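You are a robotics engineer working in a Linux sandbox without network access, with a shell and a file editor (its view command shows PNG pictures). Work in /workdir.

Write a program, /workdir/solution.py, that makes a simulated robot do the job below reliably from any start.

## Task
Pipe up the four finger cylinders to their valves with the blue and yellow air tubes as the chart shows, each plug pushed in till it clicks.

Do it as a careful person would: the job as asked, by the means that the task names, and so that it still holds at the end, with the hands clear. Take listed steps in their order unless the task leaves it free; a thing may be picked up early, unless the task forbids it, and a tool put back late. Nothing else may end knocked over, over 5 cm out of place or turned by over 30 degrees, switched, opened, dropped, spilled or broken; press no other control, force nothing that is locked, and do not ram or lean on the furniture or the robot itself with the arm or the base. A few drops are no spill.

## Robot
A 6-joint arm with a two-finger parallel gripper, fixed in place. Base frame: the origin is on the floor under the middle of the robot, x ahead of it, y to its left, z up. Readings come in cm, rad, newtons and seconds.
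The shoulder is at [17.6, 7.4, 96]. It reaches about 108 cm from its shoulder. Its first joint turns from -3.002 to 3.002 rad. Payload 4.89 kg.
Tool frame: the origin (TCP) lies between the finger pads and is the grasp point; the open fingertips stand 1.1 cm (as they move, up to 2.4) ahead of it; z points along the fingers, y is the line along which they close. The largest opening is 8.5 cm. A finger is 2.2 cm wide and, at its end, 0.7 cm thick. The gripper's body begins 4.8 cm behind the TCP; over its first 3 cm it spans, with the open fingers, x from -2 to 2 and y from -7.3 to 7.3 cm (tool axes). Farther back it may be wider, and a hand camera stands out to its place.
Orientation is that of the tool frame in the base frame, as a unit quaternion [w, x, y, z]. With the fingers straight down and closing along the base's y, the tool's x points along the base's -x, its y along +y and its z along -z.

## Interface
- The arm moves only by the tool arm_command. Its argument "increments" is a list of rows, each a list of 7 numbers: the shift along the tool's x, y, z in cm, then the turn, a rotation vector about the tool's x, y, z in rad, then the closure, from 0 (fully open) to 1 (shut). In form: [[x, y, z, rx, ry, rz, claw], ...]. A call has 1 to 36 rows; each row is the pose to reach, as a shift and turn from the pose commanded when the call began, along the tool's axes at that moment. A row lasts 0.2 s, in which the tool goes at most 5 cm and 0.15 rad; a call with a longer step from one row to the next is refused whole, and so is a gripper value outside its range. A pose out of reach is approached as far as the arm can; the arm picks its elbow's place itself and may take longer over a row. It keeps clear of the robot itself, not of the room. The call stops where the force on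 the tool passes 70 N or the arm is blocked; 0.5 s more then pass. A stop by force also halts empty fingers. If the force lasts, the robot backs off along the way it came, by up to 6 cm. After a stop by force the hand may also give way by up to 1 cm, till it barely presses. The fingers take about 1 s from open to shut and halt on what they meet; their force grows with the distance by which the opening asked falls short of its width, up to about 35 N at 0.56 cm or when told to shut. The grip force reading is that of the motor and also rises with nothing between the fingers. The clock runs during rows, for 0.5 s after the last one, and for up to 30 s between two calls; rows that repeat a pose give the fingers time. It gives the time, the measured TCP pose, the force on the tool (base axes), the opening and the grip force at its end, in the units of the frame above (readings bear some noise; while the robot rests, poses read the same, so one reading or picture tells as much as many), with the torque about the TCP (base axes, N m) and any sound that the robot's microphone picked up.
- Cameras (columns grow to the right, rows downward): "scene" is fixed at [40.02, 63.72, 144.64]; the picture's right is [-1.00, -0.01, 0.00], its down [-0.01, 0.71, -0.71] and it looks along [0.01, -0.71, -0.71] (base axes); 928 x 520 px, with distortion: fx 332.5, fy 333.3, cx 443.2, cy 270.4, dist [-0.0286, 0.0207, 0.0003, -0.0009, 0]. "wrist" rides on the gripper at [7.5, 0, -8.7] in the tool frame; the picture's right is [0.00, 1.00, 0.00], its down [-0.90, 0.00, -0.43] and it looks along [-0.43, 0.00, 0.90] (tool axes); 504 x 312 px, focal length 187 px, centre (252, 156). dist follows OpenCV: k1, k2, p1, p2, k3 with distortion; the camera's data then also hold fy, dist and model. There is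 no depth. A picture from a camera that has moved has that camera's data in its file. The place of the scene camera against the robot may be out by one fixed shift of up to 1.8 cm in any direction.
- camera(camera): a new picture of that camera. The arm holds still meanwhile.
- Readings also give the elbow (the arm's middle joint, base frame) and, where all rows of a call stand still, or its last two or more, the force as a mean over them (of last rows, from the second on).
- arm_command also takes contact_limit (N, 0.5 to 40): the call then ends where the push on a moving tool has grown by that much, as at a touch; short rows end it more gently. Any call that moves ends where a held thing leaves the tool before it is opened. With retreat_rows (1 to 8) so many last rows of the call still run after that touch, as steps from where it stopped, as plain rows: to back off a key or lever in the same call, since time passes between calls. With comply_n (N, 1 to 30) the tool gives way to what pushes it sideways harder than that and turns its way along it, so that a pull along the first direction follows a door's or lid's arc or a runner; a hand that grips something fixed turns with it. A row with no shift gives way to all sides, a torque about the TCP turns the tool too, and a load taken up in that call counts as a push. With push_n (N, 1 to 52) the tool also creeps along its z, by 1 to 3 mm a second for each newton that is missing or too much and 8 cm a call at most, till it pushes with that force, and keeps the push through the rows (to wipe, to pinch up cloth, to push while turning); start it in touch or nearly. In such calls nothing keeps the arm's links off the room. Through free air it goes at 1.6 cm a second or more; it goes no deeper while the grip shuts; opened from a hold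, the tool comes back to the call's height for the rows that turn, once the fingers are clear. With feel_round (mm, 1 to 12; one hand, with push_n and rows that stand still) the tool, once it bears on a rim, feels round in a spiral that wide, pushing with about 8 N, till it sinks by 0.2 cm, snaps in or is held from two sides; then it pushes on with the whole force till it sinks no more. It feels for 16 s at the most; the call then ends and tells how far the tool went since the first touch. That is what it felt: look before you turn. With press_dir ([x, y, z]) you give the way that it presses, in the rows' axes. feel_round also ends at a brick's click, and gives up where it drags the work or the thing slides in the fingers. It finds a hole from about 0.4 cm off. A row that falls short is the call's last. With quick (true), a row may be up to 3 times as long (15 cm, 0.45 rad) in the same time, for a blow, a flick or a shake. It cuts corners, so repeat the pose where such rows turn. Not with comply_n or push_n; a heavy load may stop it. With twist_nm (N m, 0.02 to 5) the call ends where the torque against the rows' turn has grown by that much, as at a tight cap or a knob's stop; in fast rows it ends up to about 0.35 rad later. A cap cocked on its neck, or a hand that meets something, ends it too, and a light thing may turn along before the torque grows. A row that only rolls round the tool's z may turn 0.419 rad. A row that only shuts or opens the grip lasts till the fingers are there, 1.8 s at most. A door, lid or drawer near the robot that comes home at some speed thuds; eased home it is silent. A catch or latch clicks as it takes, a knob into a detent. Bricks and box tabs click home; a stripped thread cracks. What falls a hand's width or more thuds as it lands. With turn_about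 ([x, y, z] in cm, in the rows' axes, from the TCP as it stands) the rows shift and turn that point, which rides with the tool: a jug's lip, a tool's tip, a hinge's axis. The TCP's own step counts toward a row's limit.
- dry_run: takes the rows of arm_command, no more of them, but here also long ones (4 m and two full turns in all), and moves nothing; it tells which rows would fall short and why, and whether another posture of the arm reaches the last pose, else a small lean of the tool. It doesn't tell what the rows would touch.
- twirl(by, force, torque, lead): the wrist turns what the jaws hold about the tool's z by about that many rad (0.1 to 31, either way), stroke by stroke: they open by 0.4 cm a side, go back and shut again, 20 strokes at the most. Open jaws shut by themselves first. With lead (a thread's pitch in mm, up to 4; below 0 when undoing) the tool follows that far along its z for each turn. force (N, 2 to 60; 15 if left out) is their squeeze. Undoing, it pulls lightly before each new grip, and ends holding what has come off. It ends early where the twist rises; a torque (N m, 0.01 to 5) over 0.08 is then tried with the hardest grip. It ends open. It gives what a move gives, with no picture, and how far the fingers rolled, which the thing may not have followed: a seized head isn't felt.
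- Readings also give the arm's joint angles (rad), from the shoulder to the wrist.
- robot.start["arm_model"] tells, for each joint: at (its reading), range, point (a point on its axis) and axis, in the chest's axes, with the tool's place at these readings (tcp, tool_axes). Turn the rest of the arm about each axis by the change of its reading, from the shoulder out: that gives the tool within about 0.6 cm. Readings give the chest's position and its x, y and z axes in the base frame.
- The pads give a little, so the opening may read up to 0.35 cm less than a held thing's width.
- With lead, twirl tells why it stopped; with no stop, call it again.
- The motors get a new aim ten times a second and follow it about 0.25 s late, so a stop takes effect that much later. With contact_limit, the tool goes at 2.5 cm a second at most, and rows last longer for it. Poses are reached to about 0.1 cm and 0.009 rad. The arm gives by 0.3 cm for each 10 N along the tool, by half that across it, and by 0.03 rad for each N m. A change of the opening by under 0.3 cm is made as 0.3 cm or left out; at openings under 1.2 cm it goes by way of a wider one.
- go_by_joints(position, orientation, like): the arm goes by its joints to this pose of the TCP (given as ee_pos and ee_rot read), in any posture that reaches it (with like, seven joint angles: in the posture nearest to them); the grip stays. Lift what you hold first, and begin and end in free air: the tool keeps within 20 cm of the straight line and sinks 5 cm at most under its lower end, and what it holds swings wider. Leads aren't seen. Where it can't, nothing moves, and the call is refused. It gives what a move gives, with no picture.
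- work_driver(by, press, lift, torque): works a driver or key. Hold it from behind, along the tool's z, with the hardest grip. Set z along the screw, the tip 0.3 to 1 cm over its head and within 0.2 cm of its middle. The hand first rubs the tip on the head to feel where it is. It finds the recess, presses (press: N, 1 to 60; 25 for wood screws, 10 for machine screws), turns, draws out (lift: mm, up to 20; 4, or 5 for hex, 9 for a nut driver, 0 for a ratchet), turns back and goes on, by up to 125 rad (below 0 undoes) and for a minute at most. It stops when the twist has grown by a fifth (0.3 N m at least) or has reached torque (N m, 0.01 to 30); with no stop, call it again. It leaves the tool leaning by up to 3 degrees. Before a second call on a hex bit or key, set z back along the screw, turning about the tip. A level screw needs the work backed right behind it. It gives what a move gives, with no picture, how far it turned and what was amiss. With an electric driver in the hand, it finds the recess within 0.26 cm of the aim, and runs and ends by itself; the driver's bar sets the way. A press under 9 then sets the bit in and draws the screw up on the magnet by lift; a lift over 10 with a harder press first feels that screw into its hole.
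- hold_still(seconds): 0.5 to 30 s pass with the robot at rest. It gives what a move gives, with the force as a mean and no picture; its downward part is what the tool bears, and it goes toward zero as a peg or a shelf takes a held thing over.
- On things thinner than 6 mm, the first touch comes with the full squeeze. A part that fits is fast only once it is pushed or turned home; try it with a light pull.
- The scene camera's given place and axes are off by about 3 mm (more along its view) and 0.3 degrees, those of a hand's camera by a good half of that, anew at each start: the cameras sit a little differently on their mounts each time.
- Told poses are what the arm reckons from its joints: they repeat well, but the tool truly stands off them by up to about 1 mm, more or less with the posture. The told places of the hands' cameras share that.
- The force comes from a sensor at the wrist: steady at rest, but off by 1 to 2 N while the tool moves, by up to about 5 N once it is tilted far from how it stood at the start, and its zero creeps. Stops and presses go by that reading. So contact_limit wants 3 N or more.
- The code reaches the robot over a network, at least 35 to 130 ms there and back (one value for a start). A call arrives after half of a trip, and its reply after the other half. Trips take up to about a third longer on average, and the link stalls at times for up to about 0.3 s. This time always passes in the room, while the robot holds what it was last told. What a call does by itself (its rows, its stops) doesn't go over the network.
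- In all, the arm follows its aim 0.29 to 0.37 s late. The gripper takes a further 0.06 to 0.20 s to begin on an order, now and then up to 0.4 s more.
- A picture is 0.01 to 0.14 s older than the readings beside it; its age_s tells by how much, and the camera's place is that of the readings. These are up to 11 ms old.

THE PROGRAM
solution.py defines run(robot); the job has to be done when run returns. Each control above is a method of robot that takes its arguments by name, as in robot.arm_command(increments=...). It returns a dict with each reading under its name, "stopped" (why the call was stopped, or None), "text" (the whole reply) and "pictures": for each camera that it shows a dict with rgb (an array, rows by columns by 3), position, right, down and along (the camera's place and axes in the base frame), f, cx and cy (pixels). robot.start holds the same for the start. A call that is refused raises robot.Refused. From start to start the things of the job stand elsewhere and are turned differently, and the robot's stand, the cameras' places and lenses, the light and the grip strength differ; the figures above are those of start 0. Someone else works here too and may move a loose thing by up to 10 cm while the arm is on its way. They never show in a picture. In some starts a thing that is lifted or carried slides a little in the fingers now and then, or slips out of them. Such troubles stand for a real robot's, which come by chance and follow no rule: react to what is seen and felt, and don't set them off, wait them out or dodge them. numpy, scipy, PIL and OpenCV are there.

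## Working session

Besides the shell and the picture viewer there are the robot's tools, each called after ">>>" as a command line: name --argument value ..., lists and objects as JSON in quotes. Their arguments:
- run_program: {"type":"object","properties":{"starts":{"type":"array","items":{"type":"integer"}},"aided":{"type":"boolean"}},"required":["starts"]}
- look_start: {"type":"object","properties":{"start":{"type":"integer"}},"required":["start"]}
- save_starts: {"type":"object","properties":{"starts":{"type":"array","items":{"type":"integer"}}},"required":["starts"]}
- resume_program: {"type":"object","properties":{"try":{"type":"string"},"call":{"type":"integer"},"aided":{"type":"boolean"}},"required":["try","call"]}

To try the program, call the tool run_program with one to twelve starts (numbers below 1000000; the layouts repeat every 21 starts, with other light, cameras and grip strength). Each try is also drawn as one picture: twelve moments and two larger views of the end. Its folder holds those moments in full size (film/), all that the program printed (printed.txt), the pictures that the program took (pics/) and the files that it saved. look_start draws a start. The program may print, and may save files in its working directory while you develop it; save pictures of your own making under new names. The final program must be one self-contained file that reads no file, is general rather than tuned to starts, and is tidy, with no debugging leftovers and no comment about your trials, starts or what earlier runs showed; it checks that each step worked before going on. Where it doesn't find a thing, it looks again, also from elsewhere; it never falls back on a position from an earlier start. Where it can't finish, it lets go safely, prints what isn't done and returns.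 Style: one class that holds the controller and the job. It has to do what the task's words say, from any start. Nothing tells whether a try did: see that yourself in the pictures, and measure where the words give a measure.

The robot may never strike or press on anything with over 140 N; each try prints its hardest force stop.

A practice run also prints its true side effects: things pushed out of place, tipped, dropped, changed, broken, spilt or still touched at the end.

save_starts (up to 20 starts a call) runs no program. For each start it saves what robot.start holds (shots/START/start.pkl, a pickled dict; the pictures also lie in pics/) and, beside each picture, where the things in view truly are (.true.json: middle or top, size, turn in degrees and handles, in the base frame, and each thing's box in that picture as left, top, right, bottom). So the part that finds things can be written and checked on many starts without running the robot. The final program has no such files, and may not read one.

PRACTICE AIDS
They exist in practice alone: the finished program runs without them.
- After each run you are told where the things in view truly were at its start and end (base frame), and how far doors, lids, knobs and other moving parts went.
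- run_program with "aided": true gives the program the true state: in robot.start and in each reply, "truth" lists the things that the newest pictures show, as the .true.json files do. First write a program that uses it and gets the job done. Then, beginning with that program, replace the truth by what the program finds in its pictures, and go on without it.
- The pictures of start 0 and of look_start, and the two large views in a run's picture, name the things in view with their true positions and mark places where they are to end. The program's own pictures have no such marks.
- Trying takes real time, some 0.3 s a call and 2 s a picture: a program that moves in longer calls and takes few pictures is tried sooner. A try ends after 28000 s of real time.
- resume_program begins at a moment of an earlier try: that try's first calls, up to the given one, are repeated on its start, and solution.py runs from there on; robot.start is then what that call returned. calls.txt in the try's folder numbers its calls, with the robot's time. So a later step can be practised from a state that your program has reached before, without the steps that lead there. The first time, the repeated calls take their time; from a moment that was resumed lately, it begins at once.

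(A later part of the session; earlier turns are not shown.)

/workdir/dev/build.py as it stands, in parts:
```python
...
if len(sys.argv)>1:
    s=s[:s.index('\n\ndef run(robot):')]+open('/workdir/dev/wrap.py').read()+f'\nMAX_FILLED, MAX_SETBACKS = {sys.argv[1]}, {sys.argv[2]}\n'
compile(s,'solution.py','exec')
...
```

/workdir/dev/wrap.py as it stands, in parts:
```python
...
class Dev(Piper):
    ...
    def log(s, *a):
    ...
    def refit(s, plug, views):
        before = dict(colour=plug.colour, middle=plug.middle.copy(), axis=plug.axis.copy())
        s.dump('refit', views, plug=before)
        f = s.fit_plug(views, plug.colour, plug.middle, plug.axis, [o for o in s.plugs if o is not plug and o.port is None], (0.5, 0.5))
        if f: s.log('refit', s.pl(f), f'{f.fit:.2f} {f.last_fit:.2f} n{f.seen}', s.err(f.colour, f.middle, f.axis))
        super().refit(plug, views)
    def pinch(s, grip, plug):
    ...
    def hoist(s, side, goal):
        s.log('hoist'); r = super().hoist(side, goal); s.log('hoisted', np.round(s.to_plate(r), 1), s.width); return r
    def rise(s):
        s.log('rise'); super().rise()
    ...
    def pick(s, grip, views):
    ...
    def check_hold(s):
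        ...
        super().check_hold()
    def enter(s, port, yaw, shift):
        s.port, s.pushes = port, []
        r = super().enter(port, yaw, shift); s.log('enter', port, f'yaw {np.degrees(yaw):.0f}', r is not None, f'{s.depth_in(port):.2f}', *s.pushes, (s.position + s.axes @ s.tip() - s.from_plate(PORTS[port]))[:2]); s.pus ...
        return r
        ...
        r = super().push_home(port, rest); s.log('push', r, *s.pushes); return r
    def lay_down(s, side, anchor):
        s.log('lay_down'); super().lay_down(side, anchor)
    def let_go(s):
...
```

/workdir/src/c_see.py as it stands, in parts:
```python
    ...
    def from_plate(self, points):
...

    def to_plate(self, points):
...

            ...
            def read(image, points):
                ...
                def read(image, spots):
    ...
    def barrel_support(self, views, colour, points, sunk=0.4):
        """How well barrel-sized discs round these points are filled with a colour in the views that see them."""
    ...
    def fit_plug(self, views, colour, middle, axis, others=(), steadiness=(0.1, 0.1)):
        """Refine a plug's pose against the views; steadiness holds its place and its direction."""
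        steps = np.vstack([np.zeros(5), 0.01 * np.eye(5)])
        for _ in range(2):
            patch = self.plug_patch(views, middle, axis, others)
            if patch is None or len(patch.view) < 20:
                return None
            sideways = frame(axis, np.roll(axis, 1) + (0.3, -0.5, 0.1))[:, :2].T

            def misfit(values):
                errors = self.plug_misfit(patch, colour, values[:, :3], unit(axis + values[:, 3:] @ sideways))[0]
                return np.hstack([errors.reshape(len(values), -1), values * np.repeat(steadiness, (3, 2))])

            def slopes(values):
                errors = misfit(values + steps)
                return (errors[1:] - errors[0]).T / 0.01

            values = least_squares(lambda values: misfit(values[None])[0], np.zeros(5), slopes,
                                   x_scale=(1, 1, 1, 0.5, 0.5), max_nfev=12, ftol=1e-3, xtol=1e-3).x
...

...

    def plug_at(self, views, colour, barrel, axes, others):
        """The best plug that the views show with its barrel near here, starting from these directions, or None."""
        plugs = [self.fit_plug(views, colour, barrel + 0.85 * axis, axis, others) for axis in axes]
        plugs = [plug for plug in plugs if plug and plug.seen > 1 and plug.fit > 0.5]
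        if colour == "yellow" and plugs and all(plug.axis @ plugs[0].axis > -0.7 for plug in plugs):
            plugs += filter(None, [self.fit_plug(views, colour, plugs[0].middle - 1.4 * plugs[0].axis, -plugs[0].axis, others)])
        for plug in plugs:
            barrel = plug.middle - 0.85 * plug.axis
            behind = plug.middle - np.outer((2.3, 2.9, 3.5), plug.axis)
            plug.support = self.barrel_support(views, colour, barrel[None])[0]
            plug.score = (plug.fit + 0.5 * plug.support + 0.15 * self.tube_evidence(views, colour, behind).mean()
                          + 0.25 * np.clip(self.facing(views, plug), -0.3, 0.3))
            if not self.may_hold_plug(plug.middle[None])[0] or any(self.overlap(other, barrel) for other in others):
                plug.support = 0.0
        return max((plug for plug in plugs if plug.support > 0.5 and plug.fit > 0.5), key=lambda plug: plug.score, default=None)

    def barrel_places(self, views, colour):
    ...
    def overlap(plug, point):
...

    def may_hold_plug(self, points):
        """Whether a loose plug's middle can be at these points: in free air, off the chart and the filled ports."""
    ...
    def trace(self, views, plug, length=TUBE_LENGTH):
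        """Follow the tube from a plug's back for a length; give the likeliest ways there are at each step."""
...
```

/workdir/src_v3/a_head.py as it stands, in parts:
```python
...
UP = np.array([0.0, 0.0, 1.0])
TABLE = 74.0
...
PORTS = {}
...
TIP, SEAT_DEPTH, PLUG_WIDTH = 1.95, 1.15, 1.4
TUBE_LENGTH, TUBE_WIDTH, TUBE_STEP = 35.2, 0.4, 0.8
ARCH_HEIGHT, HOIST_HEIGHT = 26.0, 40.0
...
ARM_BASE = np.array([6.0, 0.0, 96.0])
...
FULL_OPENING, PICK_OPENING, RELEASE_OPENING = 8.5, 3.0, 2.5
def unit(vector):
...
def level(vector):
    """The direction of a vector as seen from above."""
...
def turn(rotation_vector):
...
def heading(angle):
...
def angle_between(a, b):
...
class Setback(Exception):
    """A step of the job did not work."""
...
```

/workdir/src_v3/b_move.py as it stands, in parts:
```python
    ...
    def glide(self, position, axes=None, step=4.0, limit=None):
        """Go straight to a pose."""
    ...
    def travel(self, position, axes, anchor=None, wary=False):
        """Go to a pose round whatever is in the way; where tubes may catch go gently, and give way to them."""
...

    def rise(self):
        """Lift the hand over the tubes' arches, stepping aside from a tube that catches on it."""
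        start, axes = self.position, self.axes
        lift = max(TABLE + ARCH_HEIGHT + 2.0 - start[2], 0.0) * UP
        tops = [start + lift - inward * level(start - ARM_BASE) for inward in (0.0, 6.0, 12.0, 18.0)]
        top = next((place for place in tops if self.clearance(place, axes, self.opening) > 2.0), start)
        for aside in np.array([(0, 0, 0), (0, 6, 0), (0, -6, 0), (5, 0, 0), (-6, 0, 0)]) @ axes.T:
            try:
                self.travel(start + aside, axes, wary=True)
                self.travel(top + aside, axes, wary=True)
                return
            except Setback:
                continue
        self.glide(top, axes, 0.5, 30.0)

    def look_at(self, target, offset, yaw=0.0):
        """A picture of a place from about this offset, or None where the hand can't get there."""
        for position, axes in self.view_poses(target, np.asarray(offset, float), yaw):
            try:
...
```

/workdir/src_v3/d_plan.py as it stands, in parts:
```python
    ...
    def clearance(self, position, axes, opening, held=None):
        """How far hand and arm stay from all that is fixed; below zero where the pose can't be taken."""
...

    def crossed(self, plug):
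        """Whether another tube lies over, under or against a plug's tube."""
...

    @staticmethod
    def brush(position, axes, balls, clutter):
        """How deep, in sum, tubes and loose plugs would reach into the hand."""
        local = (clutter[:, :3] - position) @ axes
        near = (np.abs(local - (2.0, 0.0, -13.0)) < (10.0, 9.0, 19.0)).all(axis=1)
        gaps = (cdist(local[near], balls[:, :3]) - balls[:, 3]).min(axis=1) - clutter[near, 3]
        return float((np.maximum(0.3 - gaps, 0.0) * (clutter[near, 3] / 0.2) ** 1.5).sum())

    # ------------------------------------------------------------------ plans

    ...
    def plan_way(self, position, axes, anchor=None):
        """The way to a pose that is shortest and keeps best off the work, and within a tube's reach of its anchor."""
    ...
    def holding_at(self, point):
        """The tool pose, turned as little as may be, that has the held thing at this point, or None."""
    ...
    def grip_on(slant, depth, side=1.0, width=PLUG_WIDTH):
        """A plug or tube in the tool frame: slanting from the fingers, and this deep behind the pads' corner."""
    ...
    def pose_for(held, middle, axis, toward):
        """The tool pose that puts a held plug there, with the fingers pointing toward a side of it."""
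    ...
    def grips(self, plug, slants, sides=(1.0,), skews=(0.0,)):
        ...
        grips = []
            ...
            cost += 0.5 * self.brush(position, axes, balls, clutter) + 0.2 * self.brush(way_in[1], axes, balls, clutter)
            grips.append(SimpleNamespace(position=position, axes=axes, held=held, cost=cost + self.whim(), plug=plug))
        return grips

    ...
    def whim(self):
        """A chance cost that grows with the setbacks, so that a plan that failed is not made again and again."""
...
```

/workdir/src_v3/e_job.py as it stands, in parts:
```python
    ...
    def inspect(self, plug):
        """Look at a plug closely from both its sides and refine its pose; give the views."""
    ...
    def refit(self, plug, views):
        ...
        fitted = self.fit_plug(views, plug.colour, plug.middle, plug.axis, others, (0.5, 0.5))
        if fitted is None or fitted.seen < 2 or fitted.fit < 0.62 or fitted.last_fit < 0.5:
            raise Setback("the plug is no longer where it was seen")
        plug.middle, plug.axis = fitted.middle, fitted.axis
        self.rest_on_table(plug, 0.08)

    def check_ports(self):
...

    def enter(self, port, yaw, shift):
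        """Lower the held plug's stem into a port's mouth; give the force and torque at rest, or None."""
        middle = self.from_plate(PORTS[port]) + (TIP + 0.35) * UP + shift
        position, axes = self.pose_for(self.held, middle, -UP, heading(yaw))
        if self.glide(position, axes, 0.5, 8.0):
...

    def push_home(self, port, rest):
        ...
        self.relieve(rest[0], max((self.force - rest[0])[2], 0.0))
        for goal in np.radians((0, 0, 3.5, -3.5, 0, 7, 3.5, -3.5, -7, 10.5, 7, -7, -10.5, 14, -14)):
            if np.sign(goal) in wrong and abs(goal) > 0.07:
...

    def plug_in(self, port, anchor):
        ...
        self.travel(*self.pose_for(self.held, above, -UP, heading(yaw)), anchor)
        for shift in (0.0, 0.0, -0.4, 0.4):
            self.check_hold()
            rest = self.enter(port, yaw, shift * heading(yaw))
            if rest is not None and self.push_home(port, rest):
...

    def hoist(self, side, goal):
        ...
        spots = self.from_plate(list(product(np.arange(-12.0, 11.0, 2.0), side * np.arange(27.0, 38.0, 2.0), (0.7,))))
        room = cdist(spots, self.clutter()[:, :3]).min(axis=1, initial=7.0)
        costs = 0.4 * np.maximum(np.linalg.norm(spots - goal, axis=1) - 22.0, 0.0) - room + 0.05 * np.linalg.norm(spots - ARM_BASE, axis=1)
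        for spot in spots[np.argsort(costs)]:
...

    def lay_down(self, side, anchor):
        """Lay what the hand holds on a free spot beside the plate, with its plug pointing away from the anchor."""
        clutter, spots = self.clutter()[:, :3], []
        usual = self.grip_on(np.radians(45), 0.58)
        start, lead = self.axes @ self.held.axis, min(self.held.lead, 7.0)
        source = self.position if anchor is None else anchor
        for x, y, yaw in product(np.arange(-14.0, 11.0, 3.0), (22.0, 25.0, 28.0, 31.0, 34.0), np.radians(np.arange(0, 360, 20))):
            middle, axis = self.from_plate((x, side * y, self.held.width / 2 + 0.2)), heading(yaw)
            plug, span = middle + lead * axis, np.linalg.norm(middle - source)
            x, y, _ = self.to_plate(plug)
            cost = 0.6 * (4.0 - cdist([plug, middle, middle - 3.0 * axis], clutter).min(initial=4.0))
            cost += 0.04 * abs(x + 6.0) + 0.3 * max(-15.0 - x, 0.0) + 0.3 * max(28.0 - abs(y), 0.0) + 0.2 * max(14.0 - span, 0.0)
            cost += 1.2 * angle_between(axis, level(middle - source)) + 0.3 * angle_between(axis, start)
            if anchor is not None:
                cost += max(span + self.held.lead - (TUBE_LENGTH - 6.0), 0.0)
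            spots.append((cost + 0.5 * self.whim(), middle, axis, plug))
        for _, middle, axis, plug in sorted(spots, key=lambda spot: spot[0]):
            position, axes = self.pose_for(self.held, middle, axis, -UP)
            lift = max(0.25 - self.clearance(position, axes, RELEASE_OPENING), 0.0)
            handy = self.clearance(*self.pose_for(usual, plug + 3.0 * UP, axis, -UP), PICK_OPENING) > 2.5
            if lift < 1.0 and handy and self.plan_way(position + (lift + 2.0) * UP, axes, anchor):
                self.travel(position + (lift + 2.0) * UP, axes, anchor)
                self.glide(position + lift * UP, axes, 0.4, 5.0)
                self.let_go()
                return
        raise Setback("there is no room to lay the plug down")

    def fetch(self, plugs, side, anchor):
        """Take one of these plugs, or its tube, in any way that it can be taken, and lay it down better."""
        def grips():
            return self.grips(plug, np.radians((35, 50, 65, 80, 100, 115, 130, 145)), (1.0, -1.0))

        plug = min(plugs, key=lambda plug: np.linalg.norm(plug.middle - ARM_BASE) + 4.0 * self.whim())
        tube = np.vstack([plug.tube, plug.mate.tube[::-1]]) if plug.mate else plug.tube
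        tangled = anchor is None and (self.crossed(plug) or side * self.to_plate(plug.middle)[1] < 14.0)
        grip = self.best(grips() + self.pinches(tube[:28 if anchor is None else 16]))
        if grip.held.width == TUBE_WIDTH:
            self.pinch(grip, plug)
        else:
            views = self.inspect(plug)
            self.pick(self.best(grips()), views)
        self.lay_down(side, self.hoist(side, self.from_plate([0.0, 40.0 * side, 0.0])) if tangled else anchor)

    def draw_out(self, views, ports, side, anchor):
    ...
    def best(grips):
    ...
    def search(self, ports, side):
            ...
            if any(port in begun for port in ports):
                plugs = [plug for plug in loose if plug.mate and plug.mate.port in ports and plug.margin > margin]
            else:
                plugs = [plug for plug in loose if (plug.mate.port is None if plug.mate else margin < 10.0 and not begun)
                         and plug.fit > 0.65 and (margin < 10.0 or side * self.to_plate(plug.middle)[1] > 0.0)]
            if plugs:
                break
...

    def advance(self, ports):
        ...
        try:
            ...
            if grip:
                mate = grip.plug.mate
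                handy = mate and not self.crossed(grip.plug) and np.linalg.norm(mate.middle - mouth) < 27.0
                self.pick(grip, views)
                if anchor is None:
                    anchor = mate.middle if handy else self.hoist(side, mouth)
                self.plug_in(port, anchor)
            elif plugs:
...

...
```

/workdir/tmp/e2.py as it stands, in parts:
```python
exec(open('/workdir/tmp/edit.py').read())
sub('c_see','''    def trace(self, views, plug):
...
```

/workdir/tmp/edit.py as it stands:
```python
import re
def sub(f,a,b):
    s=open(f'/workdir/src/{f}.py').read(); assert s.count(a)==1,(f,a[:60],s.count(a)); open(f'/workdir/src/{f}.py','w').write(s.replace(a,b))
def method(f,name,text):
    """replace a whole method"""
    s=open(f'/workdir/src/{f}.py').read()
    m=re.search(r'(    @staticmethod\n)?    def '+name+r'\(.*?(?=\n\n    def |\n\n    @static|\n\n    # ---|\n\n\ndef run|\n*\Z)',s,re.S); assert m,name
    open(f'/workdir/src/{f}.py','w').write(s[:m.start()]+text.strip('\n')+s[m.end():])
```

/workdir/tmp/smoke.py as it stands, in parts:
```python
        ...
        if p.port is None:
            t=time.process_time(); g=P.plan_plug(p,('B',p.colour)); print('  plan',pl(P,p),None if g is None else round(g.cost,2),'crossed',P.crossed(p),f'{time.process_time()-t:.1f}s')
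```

```bash
cd /workdir; export OMP_NUM_THREADS=1; cat > tmp/e3.py <<'EOF'
exec(open('/workdir/tmp/edit.py').read())
method('c_see','facing','''
    def tail_cost(self, views, plug):
        """How badly the views bear out that a tube leaves a plug's back: about 1 if they do, 11 if they show none."""
        last = self.trace(views, plug, 5.6)[-1]
        return (last.costs + 2.0 * np.maximum(last.directions @ plug.axis + 0.2, 0.0)).min()
''')
method('c_see','plug_at','''
    def plug_at(self, views, colour, barrel, axes, others):
        """The best plug that the views show with its barrel near here, starting from these directions, or None."""
        def sound(plug):
            if plug is None or plug.seen < 2 or plug.fit < 0.5 or not self.may_hold_plug(plug.middle[None])[0]:
                return False
            place = plug.middle - 0.85 * plug.axis
            plug.support, plug.tail = self.barrel_support(views, colour, place[None])[0], self.tail_cost(views, plug)
            return plug.support > 0.5 and not any(self.overlap(other, place) for other in others)

        plugs = list(filter(sound, (self.fit_plug(views, colour, barrel + 0.85 * axis, axis, others) for axis in axes)))
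        if plugs and all(plug.tail > 4.0 for plug in plugs):
            plugs += filter(sound, [self.fit_plug(views, colour, plugs[0].middle - 1.4 * plugs[0].axis, -plugs[0].axis, others)])
        return max((plug for plug in plugs if plug.tail < 9.5), default=None,
                   key=lambda plug: plug.fit + 0.5 * plug.support - 0.03 * plug.tail)
''')
sub('e_job','''        if fitted is None or fitted.seen < 2 or fitted.fit < 0.62 or fitted.last_fit < 0.5:
            raise Setback("the plug is no longer where it was seen")
''','''        if fitted is None or fitted.seen < 2 or fitted.fit < 0.62 or fitted.last_fit < 0.5:
            raise Setback("the plug is no longer where it was seen")
        if self.tail_cost(views, fitted) > 8.0:
            raise Setback("no tube shows at the plug's back")
''')
sub('e_job','(0, 0, 3.5, -3.5, 0, 7, 3.5, -3.5, -7, 10.5, 7, -7, -10.5, 14, -14)','(0, 0, 3.5, -3.5, 0, 7, 3.5, -3.5, -7)')
sub('e_job','''    def enter(self, port, yaw, shift):''','''    def enter(self, port, yaw):''')
sub('e_job','(TIP + 0.35) * UP + shift\n','(TIP + 0.35) * UP\n')
sub('e_job','''        for shift in (0.0, 0.0, -0.4, 0.4):
            self.check_hold()
            rest = self.enter(port, yaw, shift * heading(yaw))''','''        for _ in range(2):
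            self.check_hold()
            rest = self.enter(port, yaw)''')
sub('e_job','''        room = cdist(spots, self.clutter()[:, :3]).min(axis=1, initial=7.0)
''','''        clutter = self.clutter()[:, :3]
        room = np.minimum(*(cdist(spots + slip * level(spots - goal), clutter).min(axis=1, initial=7.0) for slip in (0.0, 3.0)))
''')
method('e_job','lay_down','''
    def lay_down(self, side, anchor):
        """Lay what the hand holds on a free spot beside the plate, with its plug pointing away from the anchor."""
        if anchor is not None and self.held.lead > 9.0:
            self.pull_out(side, anchor)
            return
        clutter, spots = self.clutter()[:, :3], []
        usual = self.grip_on(np.radians(45), 0.58)
        start, lead = self.axes @ self.held.axis, self.held.lead
        source = self.position if anchor is None else anchor
        for x, y, yaw in product(np.arange(-14.0, 11.0, 3.0), (22.0, 25.0, 28.0, 31.0, 34.0), np.radians(np.arange(0, 360, 20))):
            middle, axis = self.from_plate((x, side * y, self.held.width / 2 + 0.2)), heading(yaw)
            plug, span = middle + min(lead, 7.0) * axis, np.linalg.norm(middle - source)
            x, y, _ = self.to_plate(plug)
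            cost = 0.6 * (4.0 - cdist([plug, middle, middle - 3.0 * axis], clutter).min(initial=4.0))
            cost += 0.04 * abs(x + 6.0) + 0.3 * max(-15.0 - x, 0.0) + 0.3 * max(28.0 - abs(y), 0.0) + 0.2 * max(14.0 - span, 0.0)
            cost += 1.2 * angle_between(axis, level(middle - source)) + 0.3 * angle_between(axis, start)
            if anchor is not None:
                cost += max(span + lead - (TUBE_LENGTH - 5.0), 0.0)
            spots.append((cost + 0.5 * self.whim(), middle, axis, plug))
        for _, middle, axis, plug in sorted(spots, key=lambda spot: spot[0]):
            position, axes = self.pose_for(self.held, middle, axis, -UP)
            lift = max(0.25 - self.clearance(position, axes, RELEASE_OPENING), 0.0)
            handy = self.clearance(*self.pose_for(usual, plug + 3.0 * UP, axis, -UP), PICK_OPENING) > 2.5
            if lift < 1.0 and handy and self.plan_way(position + (lift + 2.0) * UP, axes, anchor):
                self.travel(position + (lift + 2.0) * UP, axes, anchor)
                self.glide(position + lift * UP, axes, 0.4, 5.0)
                self.let_go()
                return
        raise Setback("there is no room to lay the plug down")

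    def pull_out(self, side, anchor):
        """Draw a tube that is held far from its loose plug away from the plate, as far as it reaches, and let it go."""
        outward = unit(self.from_plate([self.random.uniform(-12.0, 4.0), 40.0 * side, 8.0]) - anchor)
        pose = self.holding_at(anchor + (TUBE_LENGTH - self.held.lead - 1.0) * outward)
        if pose is None:
            raise Setback("the tube can't be drawn away from the plate")
        self.travel(*pose, anchor)
        self.let_go()
''')
method('e_job','fetch','''
    def fetch(self, plugs, side, anchor):
        """Take one of these plugs, or its tube, in any way that it can be taken, and lay it down better."""
        def grips():
            return self.grips(plug, np.radians((35, 50, 65, 80, 100, 115, 130, 145)), (1.0, -1.0))

        plug = min(plugs, key=lambda plug: np.linalg.norm(plug.middle - ARM_BASE) + 4.0 * self.whim())
        pinches = self.pinches(np.vstack([plug.tube, plug.mate.tube[:4:-1]]) if plug.mate else plug.tube)
        grip = self.best(pinches if pinches and self.setbacks % 3 == 2 else pinches + grips())
        if grip.held.width == TUBE_WIDTH:
            self.pinch(grip, plug)
        else:
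            views = self.inspect(plug)
            self.pick(self.best(grips()), views)
        self.lay_down(side, self.hoist(side, self.from_plate([0.0, 40.0 * side, 0.0])) if anchor is None else anchor)
''')
method('e_job','order','''
    @staticmethod
    def order(connections):
        """The tubes as pairs of ports, in an order that keeps the hand's way free.

        The valve's end goes in first: a loose tube that hangs from a cylinder can slip under its finger.
        """
        return [((valve, colour), (connections[valve], colour)) for valve in "1243" for colour in ("yellow", "blue")]
''')
sub('e_job','''                mate = grip.plug.mate
                handy = mate and not self.crossed(grip.plug) and np.linalg.norm(mate.middle - mouth) < 27.0
                self.pick(grip, views)
                if anchor is None:
                    anchor = mate.middle if handy else self.hoist(side, mouth)
''','''                self.pick(grip, views)
                if anchor is None:
                    anchor = self.hoist(side, mouth)
''')
sub('e_job','''                plugs = [plug for plug in loose if plug.mate and plug.mate.port in ports and plug.margin > margin]
''','''                plugs = [plug for plug in loose if plug.mate and plug.mate.port in ports and plug.margin > margin]
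                if not plugs and margin == 0.0:
                    plugs = [plug for plug in loose if not plug.mate
                             and np.linalg.norm(plug.middle - self.from_plate(PORTS[ports[0]])) < TUBE_LENGTH]
''')
s=open('/workdir/src/d_plan.py').read()
a=s.index('    def crossed('); b=s.index('    @staticmethod\n    def brush')
open('/workdir/src/d_plan.py','w').write(s[:a]+s[b:])
sub('d_plan','''            grips.append(SimpleNamespace(position=position, axes=axes, held=held, cost=cost + self.whim(), plug=plug))
''','''            if cost < 4.5 + 0.5 * self.setbacks:
                grips.append(SimpleNamespace(position=position, axes=axes, held=held, cost=cost + self.whim(), plug=plug))
''')
method('b_move','rise','''
    def rise(self):
        """Lift the hand over the tubes' arches, stepping aside or turning away from a tube that catches on it."""
        start, axes = self.position, self.axes
        lift = max(TABLE + ARCH_HEIGHT + 2.0 - start[2], 0.0) * UP
        dodges = [(aside, axes) for aside in np.array([(0, 0, 0), (0, 6, 0), (0, -6, 0), (5, 0, 0), (-6, 0, 0)]) @ axes.T]
        dodges += [(0.0, axes @ swing) for swing in turn([(0, 0, 1.2), (0, 0, -1.2), (0, 0.6, 0), (0, -0.6, 0)])]
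        for aside, turned in dodges:
            tops = [start + aside + lift - inward * level(start - ARM_BASE) for inward in (0.0, 6.0, 12.0, 18.0)]
            try:
                self.travel(start + aside, turned, wary=True)
                self.travel(next((top for top in tops if self.clearance(top, turned, self.opening) > 2.0), tops[0]), turned, wary=True)
                return
            except Setback:
                continue
        if self.clearance(self.position + lift, self.axes, self.opening) > 0.0:
            self.glide(self.position + lift, step=0.5, limit=30.0)
''')
s=open('/workdir/dev/wrap.py').read()
s=s.replace("def enter(s, port, yaw, shift):","def enter(s, port, yaw):").replace("super().enter(port, yaw, shift)","super().enter(port, yaw)")
s=s.replace("    def rise(s):","    def pull_out(s, *a):\n        s.log('pull_out'); super().pull_out(*a)\n    def rise(s):")
s=s.replace("""n{f.seen}', s.err""","""n{f.seen} t{s.tail_cost(views, f):.1f}', s.err""")
open('/workdir/dev/wrap.py','w').write(s)
EOF
python3 tmp/e3.py && python3 dev/build.py 16 8 && sed -i "s/,'crossed',P.crossed(p)//" tmp/smoke.py && python3 tmp/smoke.py runs/013_start14/d_0232_stock.pkl runs/013_start1/d_0249_stock.pkl runs/013_start1/d_0282_stock.pkl runs/013_start7/d_0413_stock.pkl runs/013_start7/d_0434_stock.pkl runs/013_start16/d_0284_stock.pkl | grep -v -E "plan|^  "
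```

```text
runs/013_start14/d_0232_stock.pkl 6 6s 1y>Bym43 By>1ym43 1b>Bbm35 Bb>1bm35 Ay>9m44 5:b[-12.6  29.4   0.6]y-101p-0f0.87>8m45 6:y[12.6 26.8  0.6]y-33p0f0.73>7m49 7:y[11.7 25.3  0.6]y-25p0f0.80>6m49 8:b[-16.7  30.2   0.6]y-102p-0f0.88>5m45 9:y[-4.5 14.3  2.2]y126p-39f0.76>Aym44
 strays {'blue': 20, 'yellow': 21}
runs/013_start1/d_0249_stock.pkl 12 11s 1y>Bym48 By>1ym48 1b>Bbm45 Bb>1bm45 Ay>5m32 5:y[-3.6 29.9  1.5]y134p-3f0.87>Aym32 6:y[  0.3 -27.3   0.6]y64p-0f0.83>8m38 7:b[ -9.3 -27.4   0.6]y96p-0f0.89>9m39 8:y[  3.5 -27.    0.6]y72p-0f0.83>6m38 9:b[ -5.1 -27.7   0.6]y94p-0f0.88>7m39 10:b[  8.9 -26.1   0.6]y93p-0f0.86>12m33 11:b[-4.3 27.3  0.6]y-93p-0f0.88>15m37 12:b[ 13.2 -25.8   0.6]y92p-0f0.87>10m33 13:y[-12.4 -30.    0.6]y91p-0f0.81>14m38 14:y[-16.6 -30.2   0.6]y91p0f0.77>13m38 15:b[-1.6 28.4  0.6]y-84p-0f0.70>11m37
 strays {'blue': 0, 'yellow': 0}
runs/013_start1/d_0282_stock.pkl 12 11s 1y>Bym46 By>1ym46 1b>Bbm44 Bb>1bm44 Ay>5m14 5:y[-3.6 30.   1.6]y136p-3f0.85>Aym14 6:b[  8.9 -26.1   0.6]y93p-0f0.88>7m29 7:b[ 13.1 -25.8   0.6]y92p-0f0.88>6m29 8:y[  0.4 -27.3   0.6]y65p-0f0.89>9m34 9:y[  3.5 -26.9   0.6]y73p-0f0.90>8m34 10:y[-12.4 -30.1   0.6]y91p0f0.83>14m31 11:b[ -5.1 -27.7   0.6]y95p-0f0.89>12m46 12:b[ -9.3 -27.5   0.6]y96p0f0.90>11m46 13:b[-4.3 27.3  0.6]y-93p-0f0.86>15m40 14:y[-16.5 -30.1   0.6]y93p-0f0.83>10m31 15:b[-1.6 28.5  0.6]y-85p0f0.71>13m40
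 strays {'blue': 0, 'yellow': 0}
runs/013_start7/d_0413_stock.pkl 12 19s 1y>Bym53 By>1ym53 1b>6m14 Ay>2ym51 2y>Aym51 Ab>13m14 6:b[ 6.  18.3  0.7]y1p0f0.69>1bm14 7:b[ -4.4 -22.5   0.7]y85p-0f0.86>12m52 8:b[ 11.3 -23.5   0.7]y73p-0f0.85>9m54 9:b[ 15.4 -24.3   0.7]y72p-0f0.88>8m54 10:y[ -2.3 -28.6   0.7]y85p-0f0.86>11m43 11:y[  1.9 -29.    0.7]y81p-0f0.79>10m43 12:b[ -8.6 -22.2   0.8]y83p-11f0.94>7m52 13:b[-6.8 18.3  0.3]y170p-11f0.67>Abm14
 strays {'blue': 1, 'yellow': 17}
runs/013_start7/d_0434_stock.pkl 6 6s 1y>Bym50 By>1ym50 1b>6m18 Ay>2ym37 2y>Aym37 Ab>7m16 6:b[ 6.1 18.2  0.7]y1p0f0.73>1bm18 7:b[-4.  18.9  0.9]y158p-17f0.59>Abm16
 strays {'blue': 32, 'yellow': 60}
runs/013_start16/d_0284_stock.pkl 6 6s 1y>-m0 By>-m0 1b>Bbm32 Bb>1bm32 Ay>2ym38 2y>Aym38 Ab>7m46 7:b[-6.3 20.7  0.7]y157p-0f0.87>Abm46 8:y[  1.7 -22.    1.5]y78p-26f0.67>9m18 9:y[  5.8 -22.2   1.6]y80p-18f0.76>8m18
 strays {'blue': 12, 'yellow': 31}
```

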